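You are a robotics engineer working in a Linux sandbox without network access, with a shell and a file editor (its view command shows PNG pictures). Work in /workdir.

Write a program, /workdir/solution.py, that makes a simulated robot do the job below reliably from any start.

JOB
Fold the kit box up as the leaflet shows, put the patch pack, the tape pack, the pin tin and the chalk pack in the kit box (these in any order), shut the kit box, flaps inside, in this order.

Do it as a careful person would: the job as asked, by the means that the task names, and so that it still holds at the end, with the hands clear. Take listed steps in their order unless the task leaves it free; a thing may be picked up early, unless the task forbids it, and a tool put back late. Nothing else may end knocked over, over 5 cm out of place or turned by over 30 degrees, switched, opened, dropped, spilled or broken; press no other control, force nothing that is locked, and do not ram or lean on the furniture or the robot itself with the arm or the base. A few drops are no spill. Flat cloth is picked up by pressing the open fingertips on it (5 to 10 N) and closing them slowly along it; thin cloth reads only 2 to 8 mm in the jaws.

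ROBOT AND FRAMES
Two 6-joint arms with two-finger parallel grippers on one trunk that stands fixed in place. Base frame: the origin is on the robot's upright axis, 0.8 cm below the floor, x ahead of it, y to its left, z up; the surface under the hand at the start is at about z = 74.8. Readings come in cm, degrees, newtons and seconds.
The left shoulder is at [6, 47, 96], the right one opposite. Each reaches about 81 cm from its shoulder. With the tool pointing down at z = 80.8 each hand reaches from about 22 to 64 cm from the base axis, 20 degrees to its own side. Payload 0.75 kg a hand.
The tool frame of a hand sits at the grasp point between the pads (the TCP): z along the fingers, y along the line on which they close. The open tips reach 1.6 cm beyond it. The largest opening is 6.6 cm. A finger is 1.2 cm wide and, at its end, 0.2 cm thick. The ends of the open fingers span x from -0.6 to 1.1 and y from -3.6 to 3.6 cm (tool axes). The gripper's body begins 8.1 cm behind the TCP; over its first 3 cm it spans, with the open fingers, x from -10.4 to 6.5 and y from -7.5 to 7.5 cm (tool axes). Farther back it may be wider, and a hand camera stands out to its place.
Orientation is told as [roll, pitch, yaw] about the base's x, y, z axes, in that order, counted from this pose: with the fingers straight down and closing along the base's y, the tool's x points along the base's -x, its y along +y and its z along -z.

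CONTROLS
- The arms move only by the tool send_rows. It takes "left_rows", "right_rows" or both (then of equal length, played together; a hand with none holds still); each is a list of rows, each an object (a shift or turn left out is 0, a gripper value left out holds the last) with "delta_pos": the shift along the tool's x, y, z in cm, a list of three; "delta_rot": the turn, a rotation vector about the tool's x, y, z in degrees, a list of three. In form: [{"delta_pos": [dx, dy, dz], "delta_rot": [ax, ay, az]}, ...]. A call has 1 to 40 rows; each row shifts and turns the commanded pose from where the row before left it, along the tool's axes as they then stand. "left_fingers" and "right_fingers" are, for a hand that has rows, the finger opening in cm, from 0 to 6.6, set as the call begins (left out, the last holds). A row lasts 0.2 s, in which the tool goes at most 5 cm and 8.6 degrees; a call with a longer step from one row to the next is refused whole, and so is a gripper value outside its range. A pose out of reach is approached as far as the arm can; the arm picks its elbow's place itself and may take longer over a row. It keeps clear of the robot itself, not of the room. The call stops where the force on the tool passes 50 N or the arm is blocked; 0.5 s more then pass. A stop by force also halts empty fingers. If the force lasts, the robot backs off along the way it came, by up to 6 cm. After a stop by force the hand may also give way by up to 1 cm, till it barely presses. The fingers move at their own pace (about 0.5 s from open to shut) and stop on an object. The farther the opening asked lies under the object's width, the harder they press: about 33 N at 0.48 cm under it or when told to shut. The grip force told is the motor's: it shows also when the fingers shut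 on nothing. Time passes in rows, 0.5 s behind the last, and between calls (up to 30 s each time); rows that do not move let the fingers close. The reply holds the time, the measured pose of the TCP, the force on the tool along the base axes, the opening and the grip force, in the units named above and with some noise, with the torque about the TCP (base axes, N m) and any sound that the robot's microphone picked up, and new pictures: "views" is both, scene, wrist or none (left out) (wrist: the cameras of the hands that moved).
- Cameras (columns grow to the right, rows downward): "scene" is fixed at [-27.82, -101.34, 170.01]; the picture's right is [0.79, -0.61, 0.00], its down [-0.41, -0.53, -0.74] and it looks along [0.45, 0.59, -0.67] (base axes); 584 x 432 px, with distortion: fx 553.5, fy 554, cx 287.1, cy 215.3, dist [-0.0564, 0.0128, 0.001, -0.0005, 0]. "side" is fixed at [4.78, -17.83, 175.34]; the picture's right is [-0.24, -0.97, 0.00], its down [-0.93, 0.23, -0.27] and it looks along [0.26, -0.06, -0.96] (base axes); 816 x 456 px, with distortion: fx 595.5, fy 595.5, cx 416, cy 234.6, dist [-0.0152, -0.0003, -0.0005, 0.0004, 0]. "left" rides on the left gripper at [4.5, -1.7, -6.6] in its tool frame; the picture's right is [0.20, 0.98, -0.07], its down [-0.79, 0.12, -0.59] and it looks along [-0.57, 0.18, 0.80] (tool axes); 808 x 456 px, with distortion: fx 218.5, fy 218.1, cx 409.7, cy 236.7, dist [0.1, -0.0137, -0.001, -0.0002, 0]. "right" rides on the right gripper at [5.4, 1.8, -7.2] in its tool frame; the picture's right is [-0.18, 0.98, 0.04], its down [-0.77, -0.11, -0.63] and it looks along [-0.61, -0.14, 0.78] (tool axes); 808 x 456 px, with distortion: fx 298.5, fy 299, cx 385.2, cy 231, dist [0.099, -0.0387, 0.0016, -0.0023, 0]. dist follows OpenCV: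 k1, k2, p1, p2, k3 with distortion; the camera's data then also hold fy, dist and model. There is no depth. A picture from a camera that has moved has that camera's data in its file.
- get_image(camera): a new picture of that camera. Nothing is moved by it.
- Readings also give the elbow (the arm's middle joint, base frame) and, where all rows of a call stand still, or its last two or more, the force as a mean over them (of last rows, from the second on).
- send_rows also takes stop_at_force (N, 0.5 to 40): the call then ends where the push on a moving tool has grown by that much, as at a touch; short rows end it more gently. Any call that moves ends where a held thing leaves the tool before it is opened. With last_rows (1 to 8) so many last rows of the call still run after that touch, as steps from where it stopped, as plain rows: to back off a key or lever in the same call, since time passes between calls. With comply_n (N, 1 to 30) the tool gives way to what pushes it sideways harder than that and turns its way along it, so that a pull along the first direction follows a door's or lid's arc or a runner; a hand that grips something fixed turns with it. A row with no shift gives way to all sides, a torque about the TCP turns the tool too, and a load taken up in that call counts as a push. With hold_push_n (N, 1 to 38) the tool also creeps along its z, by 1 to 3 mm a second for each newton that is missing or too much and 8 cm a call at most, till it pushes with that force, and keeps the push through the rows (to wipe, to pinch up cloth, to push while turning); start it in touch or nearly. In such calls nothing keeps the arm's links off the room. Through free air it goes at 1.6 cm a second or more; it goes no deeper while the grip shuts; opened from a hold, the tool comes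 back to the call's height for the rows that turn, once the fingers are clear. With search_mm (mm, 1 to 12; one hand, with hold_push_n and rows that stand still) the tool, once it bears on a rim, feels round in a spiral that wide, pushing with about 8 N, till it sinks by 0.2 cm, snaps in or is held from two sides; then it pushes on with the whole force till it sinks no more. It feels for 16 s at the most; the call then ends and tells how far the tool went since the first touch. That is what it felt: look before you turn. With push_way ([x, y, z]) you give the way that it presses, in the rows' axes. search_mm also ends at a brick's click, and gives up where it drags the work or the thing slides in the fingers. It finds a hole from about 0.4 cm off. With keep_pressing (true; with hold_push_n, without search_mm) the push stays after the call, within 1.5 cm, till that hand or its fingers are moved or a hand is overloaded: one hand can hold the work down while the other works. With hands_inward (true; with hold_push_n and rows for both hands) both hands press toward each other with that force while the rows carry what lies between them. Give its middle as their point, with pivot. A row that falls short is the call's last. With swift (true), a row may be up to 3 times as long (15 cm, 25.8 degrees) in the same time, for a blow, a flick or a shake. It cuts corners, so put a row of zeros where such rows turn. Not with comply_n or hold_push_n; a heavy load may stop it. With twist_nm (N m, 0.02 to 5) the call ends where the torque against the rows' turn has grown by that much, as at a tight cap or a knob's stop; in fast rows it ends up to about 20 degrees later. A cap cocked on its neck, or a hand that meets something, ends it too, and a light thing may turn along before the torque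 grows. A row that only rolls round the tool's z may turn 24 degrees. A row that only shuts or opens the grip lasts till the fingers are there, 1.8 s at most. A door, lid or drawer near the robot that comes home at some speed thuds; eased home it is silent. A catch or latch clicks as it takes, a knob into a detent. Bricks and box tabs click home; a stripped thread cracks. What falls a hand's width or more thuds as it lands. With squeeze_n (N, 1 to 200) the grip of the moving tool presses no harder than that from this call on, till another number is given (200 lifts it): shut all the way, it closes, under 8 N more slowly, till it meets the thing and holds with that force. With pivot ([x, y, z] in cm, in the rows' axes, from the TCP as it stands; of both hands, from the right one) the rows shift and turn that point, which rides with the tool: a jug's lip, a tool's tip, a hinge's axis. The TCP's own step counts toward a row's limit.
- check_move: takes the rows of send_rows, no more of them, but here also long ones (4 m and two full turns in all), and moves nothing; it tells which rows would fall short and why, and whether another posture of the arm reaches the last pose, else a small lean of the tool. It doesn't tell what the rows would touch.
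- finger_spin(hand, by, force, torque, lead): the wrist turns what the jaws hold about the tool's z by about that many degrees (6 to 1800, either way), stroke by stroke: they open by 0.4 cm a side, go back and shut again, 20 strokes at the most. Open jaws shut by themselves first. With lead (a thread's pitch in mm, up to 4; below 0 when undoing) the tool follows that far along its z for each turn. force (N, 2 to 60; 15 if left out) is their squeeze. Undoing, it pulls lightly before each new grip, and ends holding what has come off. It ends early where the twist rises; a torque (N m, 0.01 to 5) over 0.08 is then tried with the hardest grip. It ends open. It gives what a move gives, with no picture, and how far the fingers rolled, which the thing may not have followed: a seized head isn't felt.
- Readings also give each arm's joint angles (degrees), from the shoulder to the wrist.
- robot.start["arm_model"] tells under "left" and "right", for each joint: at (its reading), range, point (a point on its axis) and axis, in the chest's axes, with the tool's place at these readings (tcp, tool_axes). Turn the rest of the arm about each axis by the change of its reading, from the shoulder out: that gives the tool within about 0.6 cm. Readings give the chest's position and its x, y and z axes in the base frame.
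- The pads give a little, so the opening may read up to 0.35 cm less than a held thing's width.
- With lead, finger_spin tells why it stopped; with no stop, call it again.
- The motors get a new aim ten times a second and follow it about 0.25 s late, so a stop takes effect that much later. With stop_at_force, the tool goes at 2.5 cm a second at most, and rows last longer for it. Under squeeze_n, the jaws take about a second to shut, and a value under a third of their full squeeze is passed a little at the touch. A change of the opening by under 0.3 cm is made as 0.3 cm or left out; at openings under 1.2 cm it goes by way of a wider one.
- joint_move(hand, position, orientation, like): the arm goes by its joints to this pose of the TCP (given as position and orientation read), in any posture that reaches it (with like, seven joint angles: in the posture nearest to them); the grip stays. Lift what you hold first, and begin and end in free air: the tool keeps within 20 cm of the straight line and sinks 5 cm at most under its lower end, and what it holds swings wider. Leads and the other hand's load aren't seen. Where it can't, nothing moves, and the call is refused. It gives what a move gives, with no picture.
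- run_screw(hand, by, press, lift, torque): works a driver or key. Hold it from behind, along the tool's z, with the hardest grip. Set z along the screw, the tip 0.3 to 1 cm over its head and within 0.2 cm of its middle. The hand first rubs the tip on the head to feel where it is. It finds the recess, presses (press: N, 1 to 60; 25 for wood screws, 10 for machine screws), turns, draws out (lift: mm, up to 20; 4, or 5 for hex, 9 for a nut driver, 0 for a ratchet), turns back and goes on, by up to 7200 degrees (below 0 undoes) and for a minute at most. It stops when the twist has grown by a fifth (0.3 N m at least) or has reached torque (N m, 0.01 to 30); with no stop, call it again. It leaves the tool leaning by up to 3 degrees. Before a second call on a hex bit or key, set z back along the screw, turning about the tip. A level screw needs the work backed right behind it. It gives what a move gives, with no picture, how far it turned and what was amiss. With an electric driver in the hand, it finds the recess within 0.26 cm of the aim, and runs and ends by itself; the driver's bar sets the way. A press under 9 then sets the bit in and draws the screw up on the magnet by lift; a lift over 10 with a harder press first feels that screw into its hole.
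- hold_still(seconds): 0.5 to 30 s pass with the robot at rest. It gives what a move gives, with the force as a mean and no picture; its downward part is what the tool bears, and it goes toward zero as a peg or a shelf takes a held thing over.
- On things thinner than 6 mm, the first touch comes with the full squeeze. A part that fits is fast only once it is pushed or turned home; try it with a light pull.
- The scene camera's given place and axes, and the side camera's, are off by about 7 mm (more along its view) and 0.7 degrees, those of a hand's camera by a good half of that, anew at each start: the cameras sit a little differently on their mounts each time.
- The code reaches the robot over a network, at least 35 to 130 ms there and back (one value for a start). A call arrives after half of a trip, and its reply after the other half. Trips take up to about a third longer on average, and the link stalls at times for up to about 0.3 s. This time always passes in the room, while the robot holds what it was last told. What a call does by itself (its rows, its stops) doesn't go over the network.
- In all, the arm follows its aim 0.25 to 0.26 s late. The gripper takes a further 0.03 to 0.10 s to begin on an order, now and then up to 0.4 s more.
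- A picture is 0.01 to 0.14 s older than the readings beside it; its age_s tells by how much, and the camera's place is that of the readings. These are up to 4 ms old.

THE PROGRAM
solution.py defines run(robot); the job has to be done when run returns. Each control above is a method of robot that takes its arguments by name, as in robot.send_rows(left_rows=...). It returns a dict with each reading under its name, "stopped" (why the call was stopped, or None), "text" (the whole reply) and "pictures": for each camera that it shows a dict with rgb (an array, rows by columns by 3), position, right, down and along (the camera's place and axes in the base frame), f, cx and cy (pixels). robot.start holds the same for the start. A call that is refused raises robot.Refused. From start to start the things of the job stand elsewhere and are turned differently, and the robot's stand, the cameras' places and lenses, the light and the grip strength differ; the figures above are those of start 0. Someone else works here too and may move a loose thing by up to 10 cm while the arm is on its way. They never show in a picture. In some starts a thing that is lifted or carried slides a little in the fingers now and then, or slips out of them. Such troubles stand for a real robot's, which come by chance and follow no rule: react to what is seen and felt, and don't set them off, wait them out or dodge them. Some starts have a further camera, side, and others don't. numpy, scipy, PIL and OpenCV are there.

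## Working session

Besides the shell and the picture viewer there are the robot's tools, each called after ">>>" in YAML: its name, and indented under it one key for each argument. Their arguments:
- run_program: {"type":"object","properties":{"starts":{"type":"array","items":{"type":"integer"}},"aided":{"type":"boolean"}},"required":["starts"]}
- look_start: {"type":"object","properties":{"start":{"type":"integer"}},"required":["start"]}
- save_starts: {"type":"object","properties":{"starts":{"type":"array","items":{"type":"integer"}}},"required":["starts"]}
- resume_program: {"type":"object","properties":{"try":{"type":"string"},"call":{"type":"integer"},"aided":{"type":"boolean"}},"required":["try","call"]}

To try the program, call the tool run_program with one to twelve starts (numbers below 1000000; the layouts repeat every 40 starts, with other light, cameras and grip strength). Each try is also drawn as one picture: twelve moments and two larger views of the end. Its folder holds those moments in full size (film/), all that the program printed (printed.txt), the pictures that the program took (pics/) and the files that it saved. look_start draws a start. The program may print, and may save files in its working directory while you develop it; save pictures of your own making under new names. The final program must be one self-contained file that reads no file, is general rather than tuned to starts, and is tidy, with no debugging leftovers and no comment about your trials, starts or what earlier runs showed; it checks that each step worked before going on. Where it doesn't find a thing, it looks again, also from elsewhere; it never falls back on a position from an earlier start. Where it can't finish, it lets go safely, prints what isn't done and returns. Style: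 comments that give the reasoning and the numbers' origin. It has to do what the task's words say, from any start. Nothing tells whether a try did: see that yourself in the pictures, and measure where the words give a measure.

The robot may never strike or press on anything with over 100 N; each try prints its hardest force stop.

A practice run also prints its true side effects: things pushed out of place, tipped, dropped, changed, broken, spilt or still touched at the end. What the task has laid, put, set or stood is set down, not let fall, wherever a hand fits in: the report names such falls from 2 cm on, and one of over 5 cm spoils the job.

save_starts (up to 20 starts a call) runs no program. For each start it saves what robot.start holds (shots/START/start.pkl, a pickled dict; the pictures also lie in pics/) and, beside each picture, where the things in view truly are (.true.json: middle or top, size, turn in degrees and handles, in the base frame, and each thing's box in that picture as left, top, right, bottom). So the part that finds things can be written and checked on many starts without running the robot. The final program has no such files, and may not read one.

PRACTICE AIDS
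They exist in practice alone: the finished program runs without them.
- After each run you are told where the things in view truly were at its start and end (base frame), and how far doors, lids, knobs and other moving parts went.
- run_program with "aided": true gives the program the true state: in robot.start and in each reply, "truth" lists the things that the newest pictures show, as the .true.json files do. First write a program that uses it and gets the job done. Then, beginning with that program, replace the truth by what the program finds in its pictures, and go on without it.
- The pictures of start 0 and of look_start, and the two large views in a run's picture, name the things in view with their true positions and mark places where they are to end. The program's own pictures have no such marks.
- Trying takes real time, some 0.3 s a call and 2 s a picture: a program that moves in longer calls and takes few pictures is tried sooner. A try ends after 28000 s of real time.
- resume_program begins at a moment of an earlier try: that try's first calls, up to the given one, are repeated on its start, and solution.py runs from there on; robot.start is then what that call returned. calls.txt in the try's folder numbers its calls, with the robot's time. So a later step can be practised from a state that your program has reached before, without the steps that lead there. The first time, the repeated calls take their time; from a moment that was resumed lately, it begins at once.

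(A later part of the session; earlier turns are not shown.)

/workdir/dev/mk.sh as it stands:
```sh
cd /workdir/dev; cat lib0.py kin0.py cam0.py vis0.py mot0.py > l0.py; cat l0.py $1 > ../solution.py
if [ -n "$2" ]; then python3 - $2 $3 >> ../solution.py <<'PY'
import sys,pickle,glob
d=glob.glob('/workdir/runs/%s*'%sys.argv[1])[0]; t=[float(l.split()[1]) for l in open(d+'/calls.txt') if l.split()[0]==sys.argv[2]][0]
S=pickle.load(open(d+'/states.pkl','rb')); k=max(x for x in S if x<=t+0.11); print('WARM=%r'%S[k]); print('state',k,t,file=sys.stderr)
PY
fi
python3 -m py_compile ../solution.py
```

```bash
cd /workdir; ls; wc -l src/p*.py; cat src/mk.sh; ls dev; nproc; ls /tmp/*.txt /tmp/o.py; ls runs 2>/dev/null | tail -30
```

```text
__pycache__
dev
pics
runs
shots
solution.py
src
start0
   400 src/p1.py
   142 src/p2.py
   109 src/p3.py
   319 src/p4.py
   157 src/p5.py
   515 src/p6.py
   146 src/p7.py
   223 src/p8.py
   267 src/p9.py
  2278 total
# usage: sh src/mk.sh [hook.py ...]
cd /workdir; cat src/p1.py src/p2.py src/p3.py src/p4.py src/p5.py src/p6.py src/p7.py src/p8.py src/p9.py "$@" > solution.py; python3 -m py_compile solution.py
a3.py
a4.py
a5.py
a6.py
a7.py
a8.py
a9.py
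cal2.pkl
cam0.py
dry.py
dry.sh
dry2.py
dry3.py
e1.py
e10.py
e11.py
e12.py
e13.py
e14.py
e15.py
e16.py
e17.py
e18.py
e19.py
e2.py
e20.py
e21.py
e22.py
e23.py
e24.py
e25.py
e26.py
e27.py
e28.py
e29.py
e3.py
e30.py
e31.py
e32.py
e4.py
e5.py
e6.py
e7.py
e8.py
e9.py
hook.py
kin0.py
l0.py
lab1.py
lg.sh
lib0.py
mk.sh
mock.py
mont.py
mot0.py
off.py
pk.py
pk2.py
plot.py
s1.py
sb.sh
sm.sh
src_086
src_091
src_092
src_093
sub.py
t1.py
t10.py
t11.py
t12.py
t13.py
t14.py
t15.py
t16.py
t17.py
t18.py
t19.py
t2.py
t20.py
t21.py
t22.py
t23.py
t24.py
t25.py
t26.py
t27.py
t28.py
t29.py
t3.py
t30.py
t4.py
t5.py
t6.py
t7.py
t8.py
t9.py
top.py
vis0.py
warm.py
wi.sh
2
/tmp/a.txt
/tmp/b.txt
/tmp/dry.txt
/tmp/l.txt
/tmp/log.txt
/tmp/o.py
/tmp/t30.txt
092_start136
092_start142
092_start156
092_start158
092_start160
092_start171
092_start185
092_start186
092_start193
093_start201
093_start202
093_start203
093_start204
093_start206
093_start207
093_start208
093_start209
093_start210
093_start212
094_start212
095_start136
095_start156
095_start201
095_start202
095_start203
095_start204
095_start212
095_start213
095_start215
095_start218
```

```bash
cd /workdir; cat src/p9.py; cat dev/t30.py; wc -l /tmp/t30.txt
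```

```text
# ---------------------------------------------------------------- the job

# The leaflet's order. The sides stop at 135 degrees and the inner wall at 125; the wings are
# left springy so that they will grip the side walls; the tuck flap has to end past square.
STEPS = [
    Crease("far side", 0, peak=137, least=74), Crease("near side", 0, peak=137, least=74),
    Crease("inner", 0, peak=130, least=67),
    Ear("far", "back"), Ear("near", "back"), Ear("far", "front"), Ear("near", "front"),
    LiftFront(), RollFront(),
    Crease("near wing", -22.7, peak=105, least=50), Crease("far wing", -22.7, peak=105, least=50),
    Crease("tuck", 0, peak=172, least=96), RaiseLid(),
    *map(Pack, Pack.SLOTS), WingsIn(), Shut()]

# Fingertip x and y, tilt and heading of views that cover both arms' reach, from above the leaflet's top.
OVERVIEW = {"left": ((27, 5, 0, -10), (38, 12, 18, -20), (40, 30, 18, 0), (27, 33, 0, 10)),
            "right": ((27, -10, 0, 10), (38, -15, 18, 0), (40, -45, 12, -15), (27, -55, 0, -15), (27, -33, 0, 0))}


class Job:
    """Goes through the steps, with a look at the box after each."""

    def __init__(self, robot):
        self.drive, self.scene = Drive(robot), Scene()
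        self.box, self.pilot = self.scene.box, Pilot(self.drive, self.scene)
        self.planner, self.doubted, self.rounds = None, None, 0
        self.left_to_do, self.fetched = list(STEPS), []

    # ---- what the steps are made of

    def move(self, hand, *poses, **options):
        self.drive.move(hand, *map(self.box.to_world, poses), **options)

    def approach(self, hand, pose, fingers, height=None):
        """Go above a pose, clear of the walls, and make sure that the box is still where it was."""
        above = shifted(pose, UP * (height or 9 - pose[0][2]))
        self.pilot.make_room(hand)
        view = self.pilot.view_from(hand, self.box.to_world(above), fingers)
        self.pilot.at_work.add(hand)
        self.check_place(view)
        return view

    def check_place(self, view):
        """A close view can mislead: once a full look has borne the place out, it is not doubted again."""
        if self.doubted is None or norm(self.doubted[:2] - self.box.place[:2]) > 1.5:
            if seems_moved(view, self.box):
                self.doubted = self.box.place
                raise Setback("the box seems to have been moved")

    def press(self, hand, pose, fingers, newtons):
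        self.approach(hand, pose, fingers)
        self.drive.press(hand, self.box.to_world(pose), newtons)

    def pinch(self, hand, pose, newtons):
        self.move(hand, shifted(pose, -pose[1][:, 2] * 4.5), pose)
        self.drive.settle(hand)
        self.drive.move(hand, fingers=0, squeeze_n=newtons, still=6)
        if self.drive.opening(hand) < 0.1:
            raise Setback(f"the {hand} hand shut on nothing")

    def let_go(self, wide=False, but=None):
        """Open what grips and lift the working hands off; the lower one pins the card, so it comes last."""
        drive = self.drive
        for hand in sorted(self.pilot.at_work - {but}, key=lambda h: -drive.at(h)[0][2]):
            for backing in (0, 1.5, 3):
                try:
                    grips = drive.arms[hand].shut or drive.reply[hand + "_gripper_force"] > 3
                    if drive.opening(hand) > 0.1 and (grips or wide):
                        drive.arms[hand].force *= 0.3
                        drive.move(hand, fingers=OPEN if wide else drive.opening(hand) + 2, still=2)
                    drive.rise(hand, max(2, self.box.table + (14 if wide else 9) - drive.aim(hand)[0][2]), backing)
                    break
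                except Setback as setback:
                    print(f"  while letting go, {setback}")
        self.pilot.at_work &= {but}

    # ---- looking

    def overview(self, shift=(0, 0, 0)):
        poses = {hand: [(np.array([x, y, 110.0]) + shift, leaning(heading, tilt, heading))
                        for x, y, tilt, heading in OVERVIEW[hand]] for hand in HANDS}
        return [view for hand in HANDS for view in self.pilot.views_from(hand, poses[hand])]

    def calibrated_views(self):
        """Find the blank and calibrate both arms on it; None if its outline does not fit their views."""
        arms = list(self.drive.arms.values())
        mounts = [camera_mount(self.drive.robot.start, arm.hand) for arm in arms]
        for arm, mount in zip(arms, mounts):
            arm.offset, arm.mount = np.zeros(6), mount
        self.scene.room, self.scene.things = None, {}
        views = self.overview()
        self.box.place = np.array([38.0, -15, 0])   # middle of the search: the right arm's half of the table
        search_place([view for view in views if view.arm.hand == "right"], self.box, 24, 60)
        calibrate(views, self.box, arms)
        self.scene.map(views)
        near = UP * np.array([[10], [17], [24]])
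        for hand, y, count in (("right", -16, 3), ("right", 2, 7), ("left", 5, 8)):
            poses = self.pilot.viewpoints(hand, carried_by(self.box.pose(), EY * y)[0], near)
            views += self.pilot.views_from(hand, most_varied(hand, poses, count))
        own_views = [[view for view in views if view.arm is arm] for arm in arms]
        for arm, mount, own in zip(arms, mounts, own_views):
            arm.mount = mount
            search_wrist_errors(own, self.box, arm)
        calibrate(views, self.box, arms)
        return views if min(refit(some, self.box) for some in (*own_views, views)) > 0.45 else None

    def survey(self):
        """Calibrate, find the things, map the table and plan where to work."""
        views = self.calibrated_views() or self.calibrated_views()
        if not views:
            raise Setback("the flat blank was not found in the pictures")
        self.scene.find(views)
        for name in SIZES:
            if name not in self.scene.things:
                self.look_for(name)
        self.scene.map(views)
        # The blank is best moved by a standing wall: begin with the side that can be folded where it lies.
        self.left_to_do[:2] = sorted(STEPS[:2], key=lambda side: Options(
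            self.scene.room, side.roles(self.box.angles), self.box.angles, side.peak).best(self.box.place)[1])
        self.planner = Planner(self.scene, self.left_to_do)

    def views_of(self, target, hands, distance=27, slant=0):
        """A view of a point by each hand named, each from another side, and `slant` to 35 degrees more off plumb."""
        views, sights = [], []
        for hand in (other(hand) if hand in self.pilot.at_work else hand for hand in hands):
            arm = self.drive.arms[hand]
            above_fingertips = carried_by(arm.mount, np.array([0, -0.31, 1]) * distance)   # as the picture has it
            poses = self.pilot.viewpoints(hand, target, above_fingertips)
            if poses:
                ways = np.array([unit(target - point - axes @ arm.mount[0]) for point, axes in poses])
                costs = np.array([norm(inverse(hand, pose)[0] - arm.q) for pose in poses])
                off_plumb = np.degrees(np.arccos(-ways[:, 2]))
                costs += 0.14 * np.abs(off_plumb - np.clip(off_plumb, slant, slant + 35))
                costs += sum(15 * np.maximum(0, ways @ sight - cos(45)) for sight in sights)
                views += self.pilot.views_from(hand, [poses[costs.argmin()]])
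                sights.append(ways[costs.argmin()])
        return views

    def look(self, hands, scans=(), slant=0):
        """Measure the box again: its place, and the creases that may have been bent."""
        box, cloud = self.box, folded_edges(self.box.angles)[0]
        panels = [name for scan in scans for name in scan] or ["floor"]
        middles = [cloud[EDGE_PANEL == list(PANELS).index(name)].mean(axis=0) for name in panels]
        target = carried_by(box.pose(), 0.75 * np.mean(middles, axis=0))[0]
        before = box.place, dict(box.angles)
        outcomes = [(0, *before)]
        for cameras, distance, reaches, enough in (((list(hands) * 2)[:2], 27, [2.5], 0.45),
                                                   (("right", "left", "right"), 27, [2.5, 6, 13], 0.35),
                                                   (("left", "right", "left", "right"), 38, [6, 13, 20], 0.3)):
            views = self.views_of(target, cameras, distance, slant)
            for reach in reaches if views else ():
                box.place, box.angles = before[0], dict(before[1])
                outcomes.append((track(views, box, scans, reach) - reach / 200, box.place, box.angles))
            share, box.place, box.angles = max(outcomes, key=lambda outcome: outcome[0])
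            if share > enough:
                return views
        box.place, box.angles = before
        raise Setback("the box is not to be made out in the pictures")

    def look_for(self, name):
        """A thing is not where it was: look round that spot, then over the whole table."""
        last = self.scene.things.get(name)
        if last and self.scene.find(self.views_of(last.middle, HANDS), name, within=15):
            return
        if not any(self.scene.find(self.overview(shift), name) for shift in ((0, 0, 0), (2, 7, -3))):
            raise Setback(f"the {name} is nowhere to be seen")

    # ---- doing

    def clear_ground(self, step, places, lane):
        """Set aside what is in a step's way. Far things are fetched early, while no lid stands before them."""
        now, later = (self.planner.needed_ground(steps, places) for steps in ([step], self.left_to_do))
        for name, thing in sorted(self.scene.things.items(), key=lambda item: -item[1].middle[1]):
            in_the_way = (np.ptp(lane, axis=0).any() and self.planner.moving().covers(lane, thing).any()
                          or step.peak and self.planner.options[step].covers(places[:1], thing).any())
            if in_the_way or reach_down("left", thing.middle) < -1.5 and self.fetched.count(name) < 3:
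                print(f"  setting the {name} aside")
                self.fetched.append(name)
                try:
                    set_aside(self, name, now, later)
                except Setback as setback:
                    if in_the_way:
                        raise
                    print(f"  {setback}")
                self.let_go()

    def make_ready(self, step):
        """Bring the box to its place for a step."""
        places = self.planner.places(self.left_to_do)
        lane = np.linspace(self.box.place, places[0], 8)
        self.clear_ground(step, places, lane)
        if np.ptp(lane, axis=0).any():
            print(f"  moving the box to {places[0].tolist()}")
            (grip,), _ = self.planner.moving().best(lane)
            self.move_box(grip, lane)
            self.let_go()
            self.look([grip.hand])

    def move_box(self, grip, lane):
        hand, pose, drive = grip.hand, grip.poses[0], self.drive
        if grip.choice == "pinch":
            self.approach(hand, pose, 3.5)
            self.pinch(hand, pose, 25)
        else:
            self.press(hand, pose, OPEN, 14)
        path = []
        for self.box.place in lane:
            path.append(self.box.to_world(pose))
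        if grip.choice == "pinch":   # 3 mm up, so that the soft arm never bears on the table
            drive.move(hand, *[shifted(p, UP * 0.3) for p in path], path[-1], step=1, degrees=3)
            return
        for goal in path[1:]:        # friction holds the soft arm back; aim ahead by as much
            drive.keep_push(hand, 14)
            drive.move(hand, shifted(goal, (drive.aim(hand)[0] - drive.at(hand)[0]) * (1, 1, 0)), step=0.6)
        drive.move(hand, path[-1])

    def carry_out(self, step):
        """Repeat a step till a look shows it done; each extra round is judged a little more mildly."""
        self.doubted, self.rounds, setbacks = None, 0, 0
        while self.rounds < step.rounds + 4 and setbacks < step.rounds + 6:
            options, parts, went_well = self.planner.options[step], (), False
            try:
                self.make_ready(step)
                parts, _ = options.best(self.box.place)
                step.run(self, *parts)
                self.box.angles.update(step.result)
                went_well, self.rounds = True, self.rounds + 1
            except Setback as setback:
                print(f"  {setback}")
                setbacks += 1
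                if isinstance(setback, OutOfReach):
                    options.shun(parts)
            if self.pilot.at_work or not went_well:
                self.let_go(step.may_unfold, but=step.stays if went_well else None)
                self.look([part.hand for part in parts] or HANDS, step.scans, step.slant)
            if step.shortfall(self.scene) <= 2 * max(0, self.rounds - step.rounds) and (went_well or step.result):
                return
            self.let_go()
        raise Setback(f"{step.name} did not succeed")

    def run(self):
        self.survey()
        lapses = 0
        while self.left_to_do:
            print(self.left_to_do[0].name)
            try:
                self.carry_out(self.left_to_do[0])
                last = self.left_to_do.pop(0)
            except Undone:
                lapses += 1
                self.left_to_do.insert(0, last)
                if lapses > 3:
                    raise


def run(robot):
    job = Job(robot)
    try:
        job.run()
        print("The kit box is folded, packed and shut.")
    except Exception as trouble:   # whatever it is, the hands have to let go
        print(f"Stopped: {trouble}. Not done: {'; '.join(step.name for step in job.left_to_do)}.")
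    job.let_go()
    for hand in HANDS:
        try:
            job.pilot.park(hand)
        except Setback as setback:
            print(f"The {hand} hand stays where it is: {setback}.")
# tracker over logged looks: share, mat inside the outline, worst angle error
exec(open('/workdir/dev/off.py').read())
def bare(views,box,w):
    m=c=0
    for v in views:
        _,p,o=silhouette(v,box); px=v.pixels(carried_by(box.pose(),p-w*o)); k=sample(v.clear,px)
        m+=(sample(np.uint8(v.marks['mat']),px)*k).sum(); c+=k.sum()
    return m/max(c,60)
run=sys.argv[1]
for k,d in records(run):
    if k!='look' or d['step']=='end' or d['t']<float(os.environ.get('T0',0)): continue
    V,box,A=unpack(d); st=[s for s in STEPS if s.name==d['step']][0]; p0,a0=box.place.copy(),dict(box.angles); out=[]
    for reach in (2.5,6):
        box.place,box.angles=p0.copy(),dict(a0); s=track(V,box,st.scans if d['creases'] else (),reach)
        e=max([abs(box.angles[n]-A[n]) for n in d['creases'][:2] if n in A]+[0])
        out.append('%.2f %.2f %.2f %d %.1f'%(s,bare(V,box,0.5),bare(V,box,0.9),e,norm((box.place-p0)[:2])))
    print(run[:3],run[-3:],int(d['t']),d['step'][-14:].replace(' ','_'),*out,flush=True)
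96 /tmp/t30.txt
```

```bash
cd /workdir; cat src/p6.py
```

```text
# ---------------------------------------------------------------- the folding steps
# All poses in this part are in the box frame.

# One hand's share in a step: the poses that it goes through, and what they were made from.
Part = namedtuple("Part", "hand choice poses opening")


def bent(out, degrees):
    """The direction of a panel that lay towards `out` and is bent up by so many degrees."""
    return out * cos(degrees) + UP * sin(degrees)


def slanted(tilt, roll):
    """Tool axes with the fingers tilted towards +Y; at roll 0 they close along X."""
    return turn(EX, tilt) @ turn(UP, roll) @ frame(-UP, EX)


def on_panel(angles, name, point):
    """Where a point, given on the flat blank, is when that panel is folded."""
    origin, axes = panel_poses(angles)[name]
    return origin + axes @ point


def holding_down(hand, y, tilts):
    """The ways for a shut hand to pin the flat card; a tilted fingertip stands on its corner."""
    axes = [slanted(tilt, roll) for tilt, roll in product(tilts, (0, 90, 180, 270))]
    return [Part(hand, None, [(EY * y + UP * (CARD + 0.5 * abs(a[2, 0])), a)], 0) for a in axes]


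class Step:
    """A step of the leaflet.

    `peak` holds the angles to which it bends its creases, `result` those that they
    spring back to, `least` those that the next steps can do with, and `scans` all
    that a look afterwards has to reckon with.
    """
    name, peak, result, least, scans = "", {}, {}, {}, []
    rounds = 1           # how often it has to be done when all goes well
    slant = 0            # how far off plumb the look afterwards has to be
    drift = 0            # how far the step before drags the box, which then has to stay there
    may_unfold = False   # whether card may spring up between the jaws as they let go
    stays = None         # the hand that keeps hold till the next step takes over

    def roles(self, angles):
        """For each hand that is needed, the parts that it could play."""
        raise NotImplementedError

    def shortfall(self, scene):
        return max(least - scene.box.angles[name] for name, least in self.least.items())


class Crease(Step):
    """One finger pins the card inside the crease while the other draws the panel's edge over it.

    The jaws span little more than the panel, so this takes several rounds: the
    steeper the panel stands, the farther inside the first finger can be set.
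    """
    rounds = 3

    def __init__(self, panel, middle, peak, least):
        self.name, self.panel = f"folding up the {panel}", panel
        self.peak, self.result, self.least = {panel: peak}, {panel: 0.6 * peak}, {panel: least}
        self.scans = [{panel: range(0, 112, 3)}]
        _, self.out, at, self.width, _ = PANELS[panel]
        self.crease = self.out * at + EY * middle

    def pose(self, flip, inset, tilt, opening):
        across = bent(self.out, tilt)
        pinned = self.crease - self.out * inset + UP * 0.25
        return pinned + across * opening / 2, frame(-bent(self.out, tilt + 90), flip * across)

    def roles(self, angles):
        first = 6.2 - self.width
        stages = (first, 0, OPEN), (first, 30, OPEN), (first, 50, OPEN), (3.2, 0, OPEN), (3.2, 45, 2.5)
        return [[Part(hand, flip, [self.pose(flip, *stage) for stage in stages], OPEN)
                 for hand, flip in product(HANDS, (1, -1))]]

    def run(self, job, part):
        start = job.box.angles[self.panel]
        if start < 17:
            self.lever(job, part.hand, part.choice)
        else:
            self.draw_over(job, part.hand, part.choice, start)

    def lever(self, job, hand, flip):
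        """Nothing gets under a flat panel: squeeze against its edge and tip the hand.

        A new crease yields at about 6 N on the edge, which poor pads (friction 0.3) only give if
        the outer fingertip catches below the edge. So the hand is skewed till one corner of that
        tip is both lowest and foremost, and dips it into the table before it tips the other way.
        The inner finger bears the squeeze only if the arm pushes hard and leans inwards.
        """
        drive, inset = job.drive, 6.2 - self.width

        def pose(tilt, opening):
            point, axes = self.pose(flip, inset, tilt, opening)
            return point, axes @ turn(EY + flip * UP, 4)

        job.press(hand, pose(-0.8, OPEN), OPEN, 30)
        drive.arms[hand].force -= job.box.pose()[1] @ self.out * 7
        drive.move(hand, fingers=0, squeeze_n=6, still=8)
        span = drive.opening(hand)
        for tilt, push in ((-2.4, 30), (-3.5, 30), (-3.5, 39), (-3.5, 39)):   # the inner finger lifts: hold the jaws
            drive.keep_push(hand, push)
            job.move(hand, pose(tilt, span), fingers=span)
        for tilt in (-2.4, -1.7, -0.7, *range(1, 18, 2), *range(21, 46, 3)):
            drive.keep_push(hand, 37)
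            squeeze = np.interp(tilt, (-2.4, 1, 7, 15, 40), (6, 11, 15, 15, 7))   # once tipped, the push squeezes too
            job.move(hand, pose(tilt, drive.opening(hand)), fingers=0, squeeze_n=float(squeeze))
            if drive.opening(hand) < self.width - 0.6:
                drive.rise(hand, 3)
                raise Setback("the panel's edge slipped off the finger")
        drive.wait(5)
        for opening in (drive.opening(hand) + 0.4, OPEN):   # opening drives the lower finger into the table
            drive.arms[hand].force *= 0.5
            job.move(hand, pose(45, opening), fingers=opening, still=2)
        job.move(hand, *[pose(tilt, OPEN) for tilt in range(40, -1, -5)])

    def strokes(self, start, inset):
        """Tilts and openings at which the panel's edge stays on one spot of the outer pad."""
        on_pad, strokes = self.width * sin(start) - 0.1, [(0, inset + self.width * cos(start))]
        for angle in np.linspace(start, self.peak[self.panel], 9)[1:]:
            edge = self.out * inset + bent(self.out, angle) * self.width
            rolling = np.degrees(np.arctan2(edge[2], edge @ self.out) - np.arcsin(min(on_pad / norm(edge), 1)))
            if rolling > 48 and angle < 103:   # the hand can tip no farther, and the edge would jam
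                break
            tilt = min(max(rolling, angle - 85, strokes[-1][0]), strokes[-1][0] + 12, 45)
            strokes.append((tilt, max(edge @ bent(self.out, tilt), inset * sin(angle) / sin(angle - tilt))))
        return strokes

    def draw_over(self, job, hand, flip, start):
        inset = min(6.1 - self.width * cos(start), 4.3)
        strokes = self.strokes(start, inset)
        job.press(hand, self.pose(flip, inset, 0, OPEN), OPEN, 26)
        for tilt, opening in strokes:   # the jaws only push when asked for less than is between them
            job.drive.keep_push(hand, 26)
            job.move(hand, self.pose(flip, inset, tilt, opening - 0.2), fingers=opening - 0.4, squeeze_n=9, degrees=3)
        job.drive.wait(8)
        for tilt, opening in strokes[:1:-1]:   # ease it back, or it would fling the blank about
            job.drive.keep_push(hand, 12)
            job.move(hand, self.pose(flip, inset, tilt, opening), fingers=opening)


class Ear(Step):
    """The outer finger sweeps an ear round its upright crease while the other hand pins the blank.

    It pushes low down and with its flat inner face: pushed at the top, the side wall
    would lean in and jam the ear on the floor.
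    """
    OPENING = 4.5

    def __init__(self, side, end):
        self.panel, self.wall = f"{side} {end} ear", f"{side} side"
        self.name = f"turning in the {self.panel}"
        self.peak, self.result = {self.panel: 160}, {self.wall: 83, self.panel: 93}
        self.least = {self.wall: 72, self.panel: 86}
        self.scans = [{self.wall: range(35, 96, 3), self.panel: range(0, 112, 3)}]
        self.x, self.y = (1 if side == "far" else -1), (1 if end == "front" else -1)

    def pose(self, axes, angle):
        """The fingertip 4.2 cm out along the ear, half a finger behind it and 7 mm over the floor."""
        angles = {**dict.fromkeys(PANELS, 0), self.wall: 80, self.panel: angle}
        foot = on_panel(angles, self.panel, (9.2 * self.x, 12 * self.y, -0.5))
        return foot * (1, 1, 0) + UP - EX * self.x * self.OPENING / 2, axes

    def righting(self, axes, leaning_at):
        """Come down outside the side wall's top edge, well clear of the ear, and push the wall upright."""
        outside = 9.7 + WALL * cos(leaning_at)
        return [(np.array([self.x * (x - self.OPENING / 2), 1 + 3 * self.y, z]), axes)
                for x, z in ((outside, 7.5), (outside, 3.5 * sin(leaning_at)), (8.7, 3.5))]

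    def roles(self, angles):
        if self.y > 0:
            holds, hand, tilts = holding_down("right", -7, (15, 30, 40)), "left", (-4, -15)
        else:
            holds, hand, tilts = holding_down("left", 7, (-15, -30, -40)), "right", (12, 28)
        pushes = []
        for axes in (slanted(tilt, roll) for tilt, roll in product(tilts, (0, 180))):
            sweep = [self.pose(axes, angle) for angle in (-30, 45, 100, 160)]
            pushes.append(Part(hand, axes, sweep + self.righting(axes, 65), self.OPENING))
        return [holds, pushes]

    def stand_wall_up(self, job, push, leaning_at):
        path = self.righting(push.choice, leaning_at)
        job.move(push.hand, *path, step=1.2)
        job.drive.wait(8)
        job.move(push.hand, *path[::-1])

    def run(self, job, hold, push):
        def arc(start, end):
            return [self.pose(push.choice, angle) for angle in np.linspace(start, end, 14)]

        job.press(hold.hand, hold.poses[0], 0, 24)
        sweep, back = arc(min(job.box.angles[self.panel], 85) - 30, self.peak[self.panel]), arc(150, 70)
        job.approach(push.hand, sweep[0], self.OPENING)
        if job.box.angles[self.wall] < 74:
            self.stand_wall_up(job, push, job.box.angles[self.wall] - 5)
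        job.move(push.hand, shifted(sweep[0], UP * 6.5), *sweep, step=1)
        job.drive.wait(9)
        job.move(push.hand, *back, shifted(back[-1], UP * 6.5))
        self.stand_wall_up(job, push, 65)   # the ear has pushed it out that far


class LiftFront(Step):
    """Lift the front wall by the standing inner wall, so that a finger will fit under it."""
    name = "lifting the front wall"
    peak, result, least = {"front": 62}, {"front": 33}, {"front": 20}
    scans = [{"front": range(0, 61, 4), "inner": range(40, 91, 5)}]

    @staticmethod
    def pose(flip, front):
        upright = 78 + 0.4 * front   # the soft inner crease gives, so the hand need not turn fully
        root = EY * 8.16 + UP * CARD / 2 + bent(EY, front) * 5.98
        return root + bent(EY, upright) * 1.5, frame(-bent(EY, upright), flip * EY)

    def roles(self, angles):
        return [holding_down("right", -3.5, (28, 38)),
                [Part("left", flip, [self.pose(flip, a) for a in (0, 62)], 3) for flip in (1, -1)]]

    def run(self, job, hold, lift):
        job.press("right", hold.poses[0], 0, 22)
        arc = [self.pose(lift.choice, a) for a in np.linspace(job.box.angles["front"], self.peak["front"], 12)]
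        job.approach("left", arc[0], 4.5)
        job.pinch("left", arc[0], 12)
        job.move("left", *arc)
        job.drive.wait(8)
        job.move("left", *[self.pose(lift.choice, a) for a in (55, 48, 41, 34)])
        job.drive.move("left", fingers=4.5, still=2)


class RollFront(Step):
    """Roll the front wall over the ears, and press it down till its tabs click into the floor.

    The left hand's jaws are a fork: the outer finger stands the wall up and backs it,
    the inner one draws the inner wall over and down. The right hand pins the blank
    meanwhile, and then presses on the fold that the fork holds together.
    """
    name, may_unfold = "locking the front wall", True
    result = peak = dict.fromkeys(
        ("front", "rim", "inner", "far side", "near side", "far front ear", "near front ear"), 90)
    scans = [{"front": range(20, 91, 5), "rim": (0, 20, 40, 60, 85), "inner": (65, 80, 95)},
             {"far side": range(70, 91, 4)}, {"near side": range(70, 91, 4)}]
    UNLOCKED = {"front": 51, "rim": 30, "inner": 75, "far side": 83, "near side": 83}   # as it springs back
    # Height of the outer fingertip, tilt and opening. The jaws narrow while they are still
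    # high, so that the inner fingertip lands on the inner wall's face and not on its edge.
    OVER = ((5.2, 48, 4.2), (3.8, 45, 4.6), (3.6, 30, 4.2), (3.4, 22, 4.0), (3.2, 15, 3.7),
            (3.0, 5, 3.4), (2.5, 0, 2.8), (1.7, 0, 2.4), (1.7, 0, 1.6), (1.7, 0, 0.8))

    @staticmethod
    def fork(flip, y, z, tilt, opening):
        return np.array([3, y, z]) - bent(EY, -tilt) * opening / 2, frame(-bent(EY, 90 - tilt), flip * EY)

    def roles(self, angles):
        stages = (16, 1, 40, OPEN), (8.1, 5.2, 48, OPEN), (8.5, 2.5, 0, 2.8)
        on_fold = [(np.array([-7, 7.75, 5.85]), turn(EY, -lean) @ slanted(tilt, roll))
                   for (tilt, lean), roll in product(((15, 28), (30, 15), (28, 28)), (0, 180))]
        return [[hold._replace(poses=hold.poses + [pose, shifted(pose, (-1.5, 0, -4))])   # the command for 40 N
                 for pose, hold in product(on_fold, holding_down("right", -3.5, [33]))],
                [Part("left", flip, [self.fork(flip, *stage) for stage in stages], 4) for flip in (1, -1)]]

    def shortfall(self, scene):
        return max(80 - scene.box.angles["front"], 3 * (not scene.box.locked))

    def run(self, job, hold, roll):
        box, drive = job.box, job.drive
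        again = int(box.angles["rim"] + box.angles["inner"] > 85)   # the outer finger would ride up on a bent rim
        if box.angles["front"] < 80:
            drive.clicks = 0
        job.press("right", hold.poses[0], 0, 22)
        self.stand_up(job, roll.choice, self.OVER[again][0] - 0.2)
        try:
            self.roll_over(job, roll.choice, self.OVER[again:])
            box.angles.update(self.result)
            drive.rise("right", 9)
            self.press_home(job, hold.poses[1], roll.choice)
        finally:
            if not drive.clicks:
                box.angles.update(self.UNLOCKED)

    def stand_up(self, job, flip, height):
        front = np.clip(job.box.angles["front"], 30, 60)
        round_the_rim = [(front, 9.2, 25), (front - 8, 8.4, 30), (front - 23, 6.5, 35)]
        rising = np.linspace((front - 20, 4.2, 35), (92, height, 48), 6)
        path = [self.fork(flip, 8.31 + radius * cos(angle), CARD / 2 + radius * sin(angle), tilt, OPEN)
                for angle, radius, tilt in [*round_the_rim, *rising]]
        job.approach("left", path[0], OPEN, height=3)
        job.move("left", *path, step=0.7)
        job.drive.settle("left", most=2)
        job.drive.move("left")
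        job.drive.wait(5)

    def roll_over(self, job, flip, stages):
        drive = job.drive
        for z, tilt, opening in stages:
            job.move("left", self.fork(flip, 8.3, z, tilt, opening), fingers=opening, squeeze_n=200,
                     step=0.4, degrees=3, still=2)
            for _ in range(3 if opening < 3 else 9):   # it creeps over the ears' top edges
                if drive.held_up("left") > 0.65:
                    drive.wait(5)
            if drive.opening("left") > opening + 0.9 or drive.held_up("left") > 2.2:
                raise Setback("the inner wall is stuck")

    def press_home(self, job, on_fold, flip):
        """Only the fold's inner 5 mm give leverage; a new look and the fork's place both tell where they are.

        If the fork holds lightly, the tabs click at 20 to 33 N and are home by 36 N. The robot stops at 50 N.
        """
        drive, box, across = job.drive, job.box, 0

        def tip(hand):
            return box.to_box(drive.at(hand)[0])

        for _ in range(3):
            drive.move("left", squeeze_n=8)
            refit([job.approach("right", shifted(on_fold, on_fold[1][:, 2] * (-4, -4, 0)), 0)], box)
            aim = shifted(on_fold, EY * (across + (tip("left")[1] - 0.12 - on_fold[0][1]) / 2))
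            drive.press("right", box.to_world(aim), 15)
            for push in (22, 28, 33, 36, 39, 41, 41):
                drive.keep_push("right", push)
                drive.move("right", still=2)
                drive.wait(2)
                slid_off = tip("right")[2] < WALL - 0.6
                if slid_off or drive.clicks and push > 35:
                    break
            across += 0.25 if slid_off and tip("right")[1] < aim[0][1] else -0.25
            drive.move("left", fingers=1.6, still=2)
            drive.wait(5)
            box.locked = drive.clicks > 0 and push > 30
            drive.rise("right", 5, backing=2.4)   # straight above, its bracket would meet the left forearm
            if box.locked:
                return
            self.roll_over(job, flip, self.OVER[-2:])
        raise Setback("the tabs did not click")


def on_lid(back, total, along, inside, x=0.0):
    """A point so far along the lid and off its inner face; total = back wall's angle + lid's."""
    crease = np.array([x, -8.16, CARD / 2]) + bent(-EY, back) * WALL
    return crease + bent(-EY, total) * along + bent(-EY, total + 90) * inside


def on_wing(side, flip, back, total, wing, slant, out=3.3, at=12.3):
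    """Jaws on the front corner of a wing that is bent by `wing` degrees; at slant 0 they lie along the lid."""
    along = bent(-EY, total)
    across = side * EX * cos(wing) + bent(-EY, total + 90) * sin(wing)
    axes = frame(-along * cos(slant) - across * sin(slant), flip * np.cross(along, across))
    return on_lid(back, total, at, 0, side * 8.2) + across * out + axes[:, 2], axes


class RaiseLid(Step):
    """Stand the back wall and the lid up by a wing; they spring back far enough to pack the box."""
    name = "raising the back wall and the lid"
    peak, result = {"back": 90, "lid": 20}, {"back": 44, "lid": 3}
    scans = [{"back": range(0, 70, 6), "lid": np.arange(-12, 60, 1.5)}]

    @staticmethod
    def pose(choice, back, total, out=3.3):
        """The hand turns with the lid till it leans `most` degrees; then the wing turns between the pads."""
        side, flip, most = choice
        return on_wing(side, flip, back, total, 68, min(55, most - total), out)

    def roles(self, angles):
        return [holding_down("left", 1.5, (-30, -38)),
                [Part("right", choice, [self.pose(choice, *stage) for stage in np.linspace((0, 0), (92, 109), 3)], 3)
                 for choice in product((1, -1), (1, -1), (110, 98))]]

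    def shortfall(self, scene):
        return 36 - scene.box.lid_angles()[1]

    def run(self, job, hold, lift):
        job.press("left", hold.poses[0], 0, 16)
        start = job.box.lid_angles()
        job.approach("right", self.pose(lift.choice, *start), 4, height=6)
        job.pinch("right", self.pose(lift.choice, *start), 8)
        for back, total, seconds in ((10, 28, 0.5), (92, 109, 9), (47, 53, 0.5)):
            goal = back, total + 5 * min(job.rounds, 2)
            job.move("right", *[self.pose(lift.choice, *at) for at in np.linspace(start, goal, 8)], step=1)
            job.drive.wait(seconds)
            start = goal
        job.drive.move("right", fingers=3, still=2)
        job.move("right", self.pose(lift.choice, *start, out=8))


class WingsIn(Step):
    """Turn the springy wings in and lower the lid till the side walls hold them.

    The left hand leads the lid by the near wing. A lid that leans back would only push the box
    along, so the right hand holds the box till the lid is over it. Then its jaws straddle the
    lid's far crease: one finger presses that wing in, and the other backs the lid, which would
    else turn away with the whole box when the left hand twists the near wing in.
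    """
    name, stays = "bringing the lid's wings inside", "left"   # smooth wings would slide out again
    peak, result = {"back": 85, "lid": 19}, {"back": 88, "lid": 54, "far wing": 86, "near wing": 86}
    scans = [{"back": range(24, 91, 6), "lid": np.arange(0, 92, 1.5)},
             {"tuck": range(0, 112, 4)}, {"far wing": range(40, 92, 4)}, {"near wing": range(40, 92, 4)}]
    # The back wall's angle, the lid's, how far the box is dragged, and the left hand's slant.
    # The wings pass the back ears only if the drag keeps the back wall upright, and they meet the
    # side walls at 129 degrees. Under 25 degrees of slant, the inner finger jams on the tuck flap.
    OVER = 85, 104, 0, 15
    DOWN = np.array([(85, 104, 0, 40), (90, 117, 1, 42), (90, 130, 1.5, 36), (90, 143, 2, 26)])
    STRADDLE = 5.2

    @staticmethod
    def leading(wing, back, total, drag, slant):
        """With its camera down, the hand turns the fingers' straighter edge to the tuck flap."""
        return shifted(on_wing(-1, -1, back, total, wing, slant, out=3.7, at=9.5), EY * drag)

    def straddling(self, axes, x, back, total, drag, _):
        """The outer fingertip 2.7 cm down the wing; the inner one is then just off the lid at any of its angles."""
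        inwards = -axes[:, 1] * np.sign(axes[0, 1])
        return on_lid(back, total, 10.3, 2.7, x) + EY * drag + inwards * self.STRADDLE / 2, axes

    def roles(self, angles):
        leads, presses = [], []
        for slant in (65, 80):
            start = angles["back"], angles["back"] + angles["lid"], 0, slant
            stages = (60, *start), (60, *self.OVER), (104, *self.DOWN[1]), (104, *self.DOWN[-1])
            leads.append(Part("left", slant, [self.leading(*stage) for stage in stages], 3))
        for tilt, roll in product((0, 8, 14), (35, 215)):
            axes = turn(EX, tilt) @ turn(EY, 30) @ slanted(0, roll)
            poses = [(np.array(tip), axes) for tip in ((4.5, 7.6, WALL + CARD + 0.1), (13.2, 3.5, 10))]
            poses += [self.straddling(axes, 15.4, 85, 104, -1, 0), self.straddling(axes, 11.5, *self.DOWN[-1])]
            presses.append(Part("right", axes, poses, self.STRADDLE))
        return [presses, leads]

    def shortfall(self, scene):
        return max((72, 125) - scene.box.lid_angles())

    def run(self, job, press, lead):
        box, drive = job.box, job.drive
        on_rim, *round_the_wing, _ = press.poses
        near, (back, total) = np.clip(box.angles["near wing"], 52, 68), box.lid_angles()
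        start = back, total, 0, np.interp(total, (47, self.OVER[1]), (lead.choice, self.OVER[3]))
        swing = [self.leading(near, *stage) for stage in np.linspace(start, self.OVER, 8)]

        def together(stages, wing, newtons):
            drive.arms["right"].force = box.pose()[1] @ -EX * newtons
            for stage in stages:   # the creases are viscous, and need the pause after each stage
                drive.move_both({"left": [box.to_world(self.leading(wing, *stage))],
                                 "right": [box.to_world(self.straddling(press.choice, 8.4, *stage))]},
                                step=0.5, degrees=3, still=3)

        job.press("right", on_rim, 0, 22)
        job.approach("left", shifted(swing[0], -swing[0][1][:, 2] * 4.5), 4, height=3)
        job.pinch("left", swing[0], 18)
        job.move("left", *swing, step=0.7)
        drive.rise("right", 3)
        job.move("right", *round_the_wing, self.straddling(press.choice, 11, 85, 104, -0.5, 0), fingers=self.STRADDLE)
        together(self.DOWN[:1], 72, 2)
        for squeeze in ((99, 4), (107, 5.5)):   # side walls that lean in let a wing pass only if it is past square
            together(self.DOWN, *squeeze)
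            inside = drive.held_up("left") + drive.held_up("right") < 2.2
            box.place = drifted(box.place, Shut.drift)
            together([self.DOWN[-1 if inside else 0] * (1, 1, 0, 1)], 90, 0)
            if inside:
                drive.move("right", shifted(drive.aim("right"), box.pose()[1] @ (3.5, -0.5, 0.8)))
                return
        together([self.OVER], near, 0)
        job.move("right", round_the_wing[-1])
        job.move("left", *swing[:4:-1], step=0.7)   # let go up there, the lid would fling the box round
        raise Setback("a wing stands on its side wall")


class Shut(Step):
    """Lower the lid while the left hand steers the tuck flap past the front wall, and press it home."""
    name, slant, drift = "shutting the lid", 55, 2
    result = peak = {"back": 89, "lid": 91}
    scans = WingsIn.scans[:1]

    @staticmethod
    def on_top(axes, total):
        return on_lid(90, total, 9, -0.2), axes

    @staticmethod
    def on_tuck(axes, total, tuck):
        """Half a finger's thickness makes 12 degrees at the middle of the flap."""
        return on_lid(90, total, 15.35 + 2.45 * cos(tuck - 12), 2.45 * sin(tuck - 12)), axes

    def roles(self, angles):
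        tops = [slanted(tilt, roll) for tilt, roll in product((20, 35), (0, 70, 110, 180, 250, 290))]
        tucks = [turn(UP, swing) @ slanted(-55, roll) for swing, roll in product((0, 20, 35), (180, 0))]
        return [[Part("right", axes, [self.on_top(axes, total) for total in (130, 182)], 0) for axes in tops],
                [Part("left", axes, [self.on_tuck(axes, 157, 50), self.on_tuck(axes, 168, 108)], 0) for axes in tucks]]

    def shortfall(self, scene):
        return 177 - scene.box.lid_angles()[1]

    def run(self, job, top, tuck):
        drive, start = job.drive, job.box.lid_angles()[1]
        if start < 125:
            raise Undone("the wings have slid out")
        if "left" in job.pilot.at_work:   # nobody has moved what that hand is holding
            job.doubted = job.box.place
        job.approach("right", self.on_top(top.choice, start - 8), 0, height=4)
        job.move("right", self.on_top(top.choice, start - 8), self.on_top(top.choice, start + 3), step=0.5)
        if "left" in job.pilot.at_work:
            loose = shifted(drive.aim("left"), job.box.pose()[1] @ EX * -0.6)   # the inner finger has no room to open
            drive.move("left", loose, fingers=1.5, still=2)
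            drive.move("left", shifted(loose, -loose[1][:, 2] * 7), step=1)
        if start < 168:   # from 163 degrees on, the flap's edge is below the wall's top
            job.move("right", self.on_top(top.choice, 157), step=0.5)
            job.box.angles.update(back=90, lid=67)
            job.approach("left", self.on_tuck(tuck.choice, 157, 50), 0, height=4)
            job.move("left", *[self.on_tuck(tuck.choice, 157, angle) for angle in (50, 80, 108)], step=0.5)
            drive.move_both({"left": [job.box.to_world(self.on_tuck(tuck.choice, 168, 108))],
                             "right": [job.box.to_world(self.on_top(top.choice, 168))]}, step=0.4)
            if drive.held_up("right") > 0.5:
                raise Setback("the tuck flap stands on the front wall")
            job.move("left", shifted(self.on_tuck(tuck.choice, 168, 108), EY * 5 + UP * 5))
        job.move("right", *[self.on_top(top.choice, total) for total in (168, 174, 180, 184)], step=0.3)
        drive.keep_push("right", 10)
        drive.move("right")
        drive.wait(12)
```

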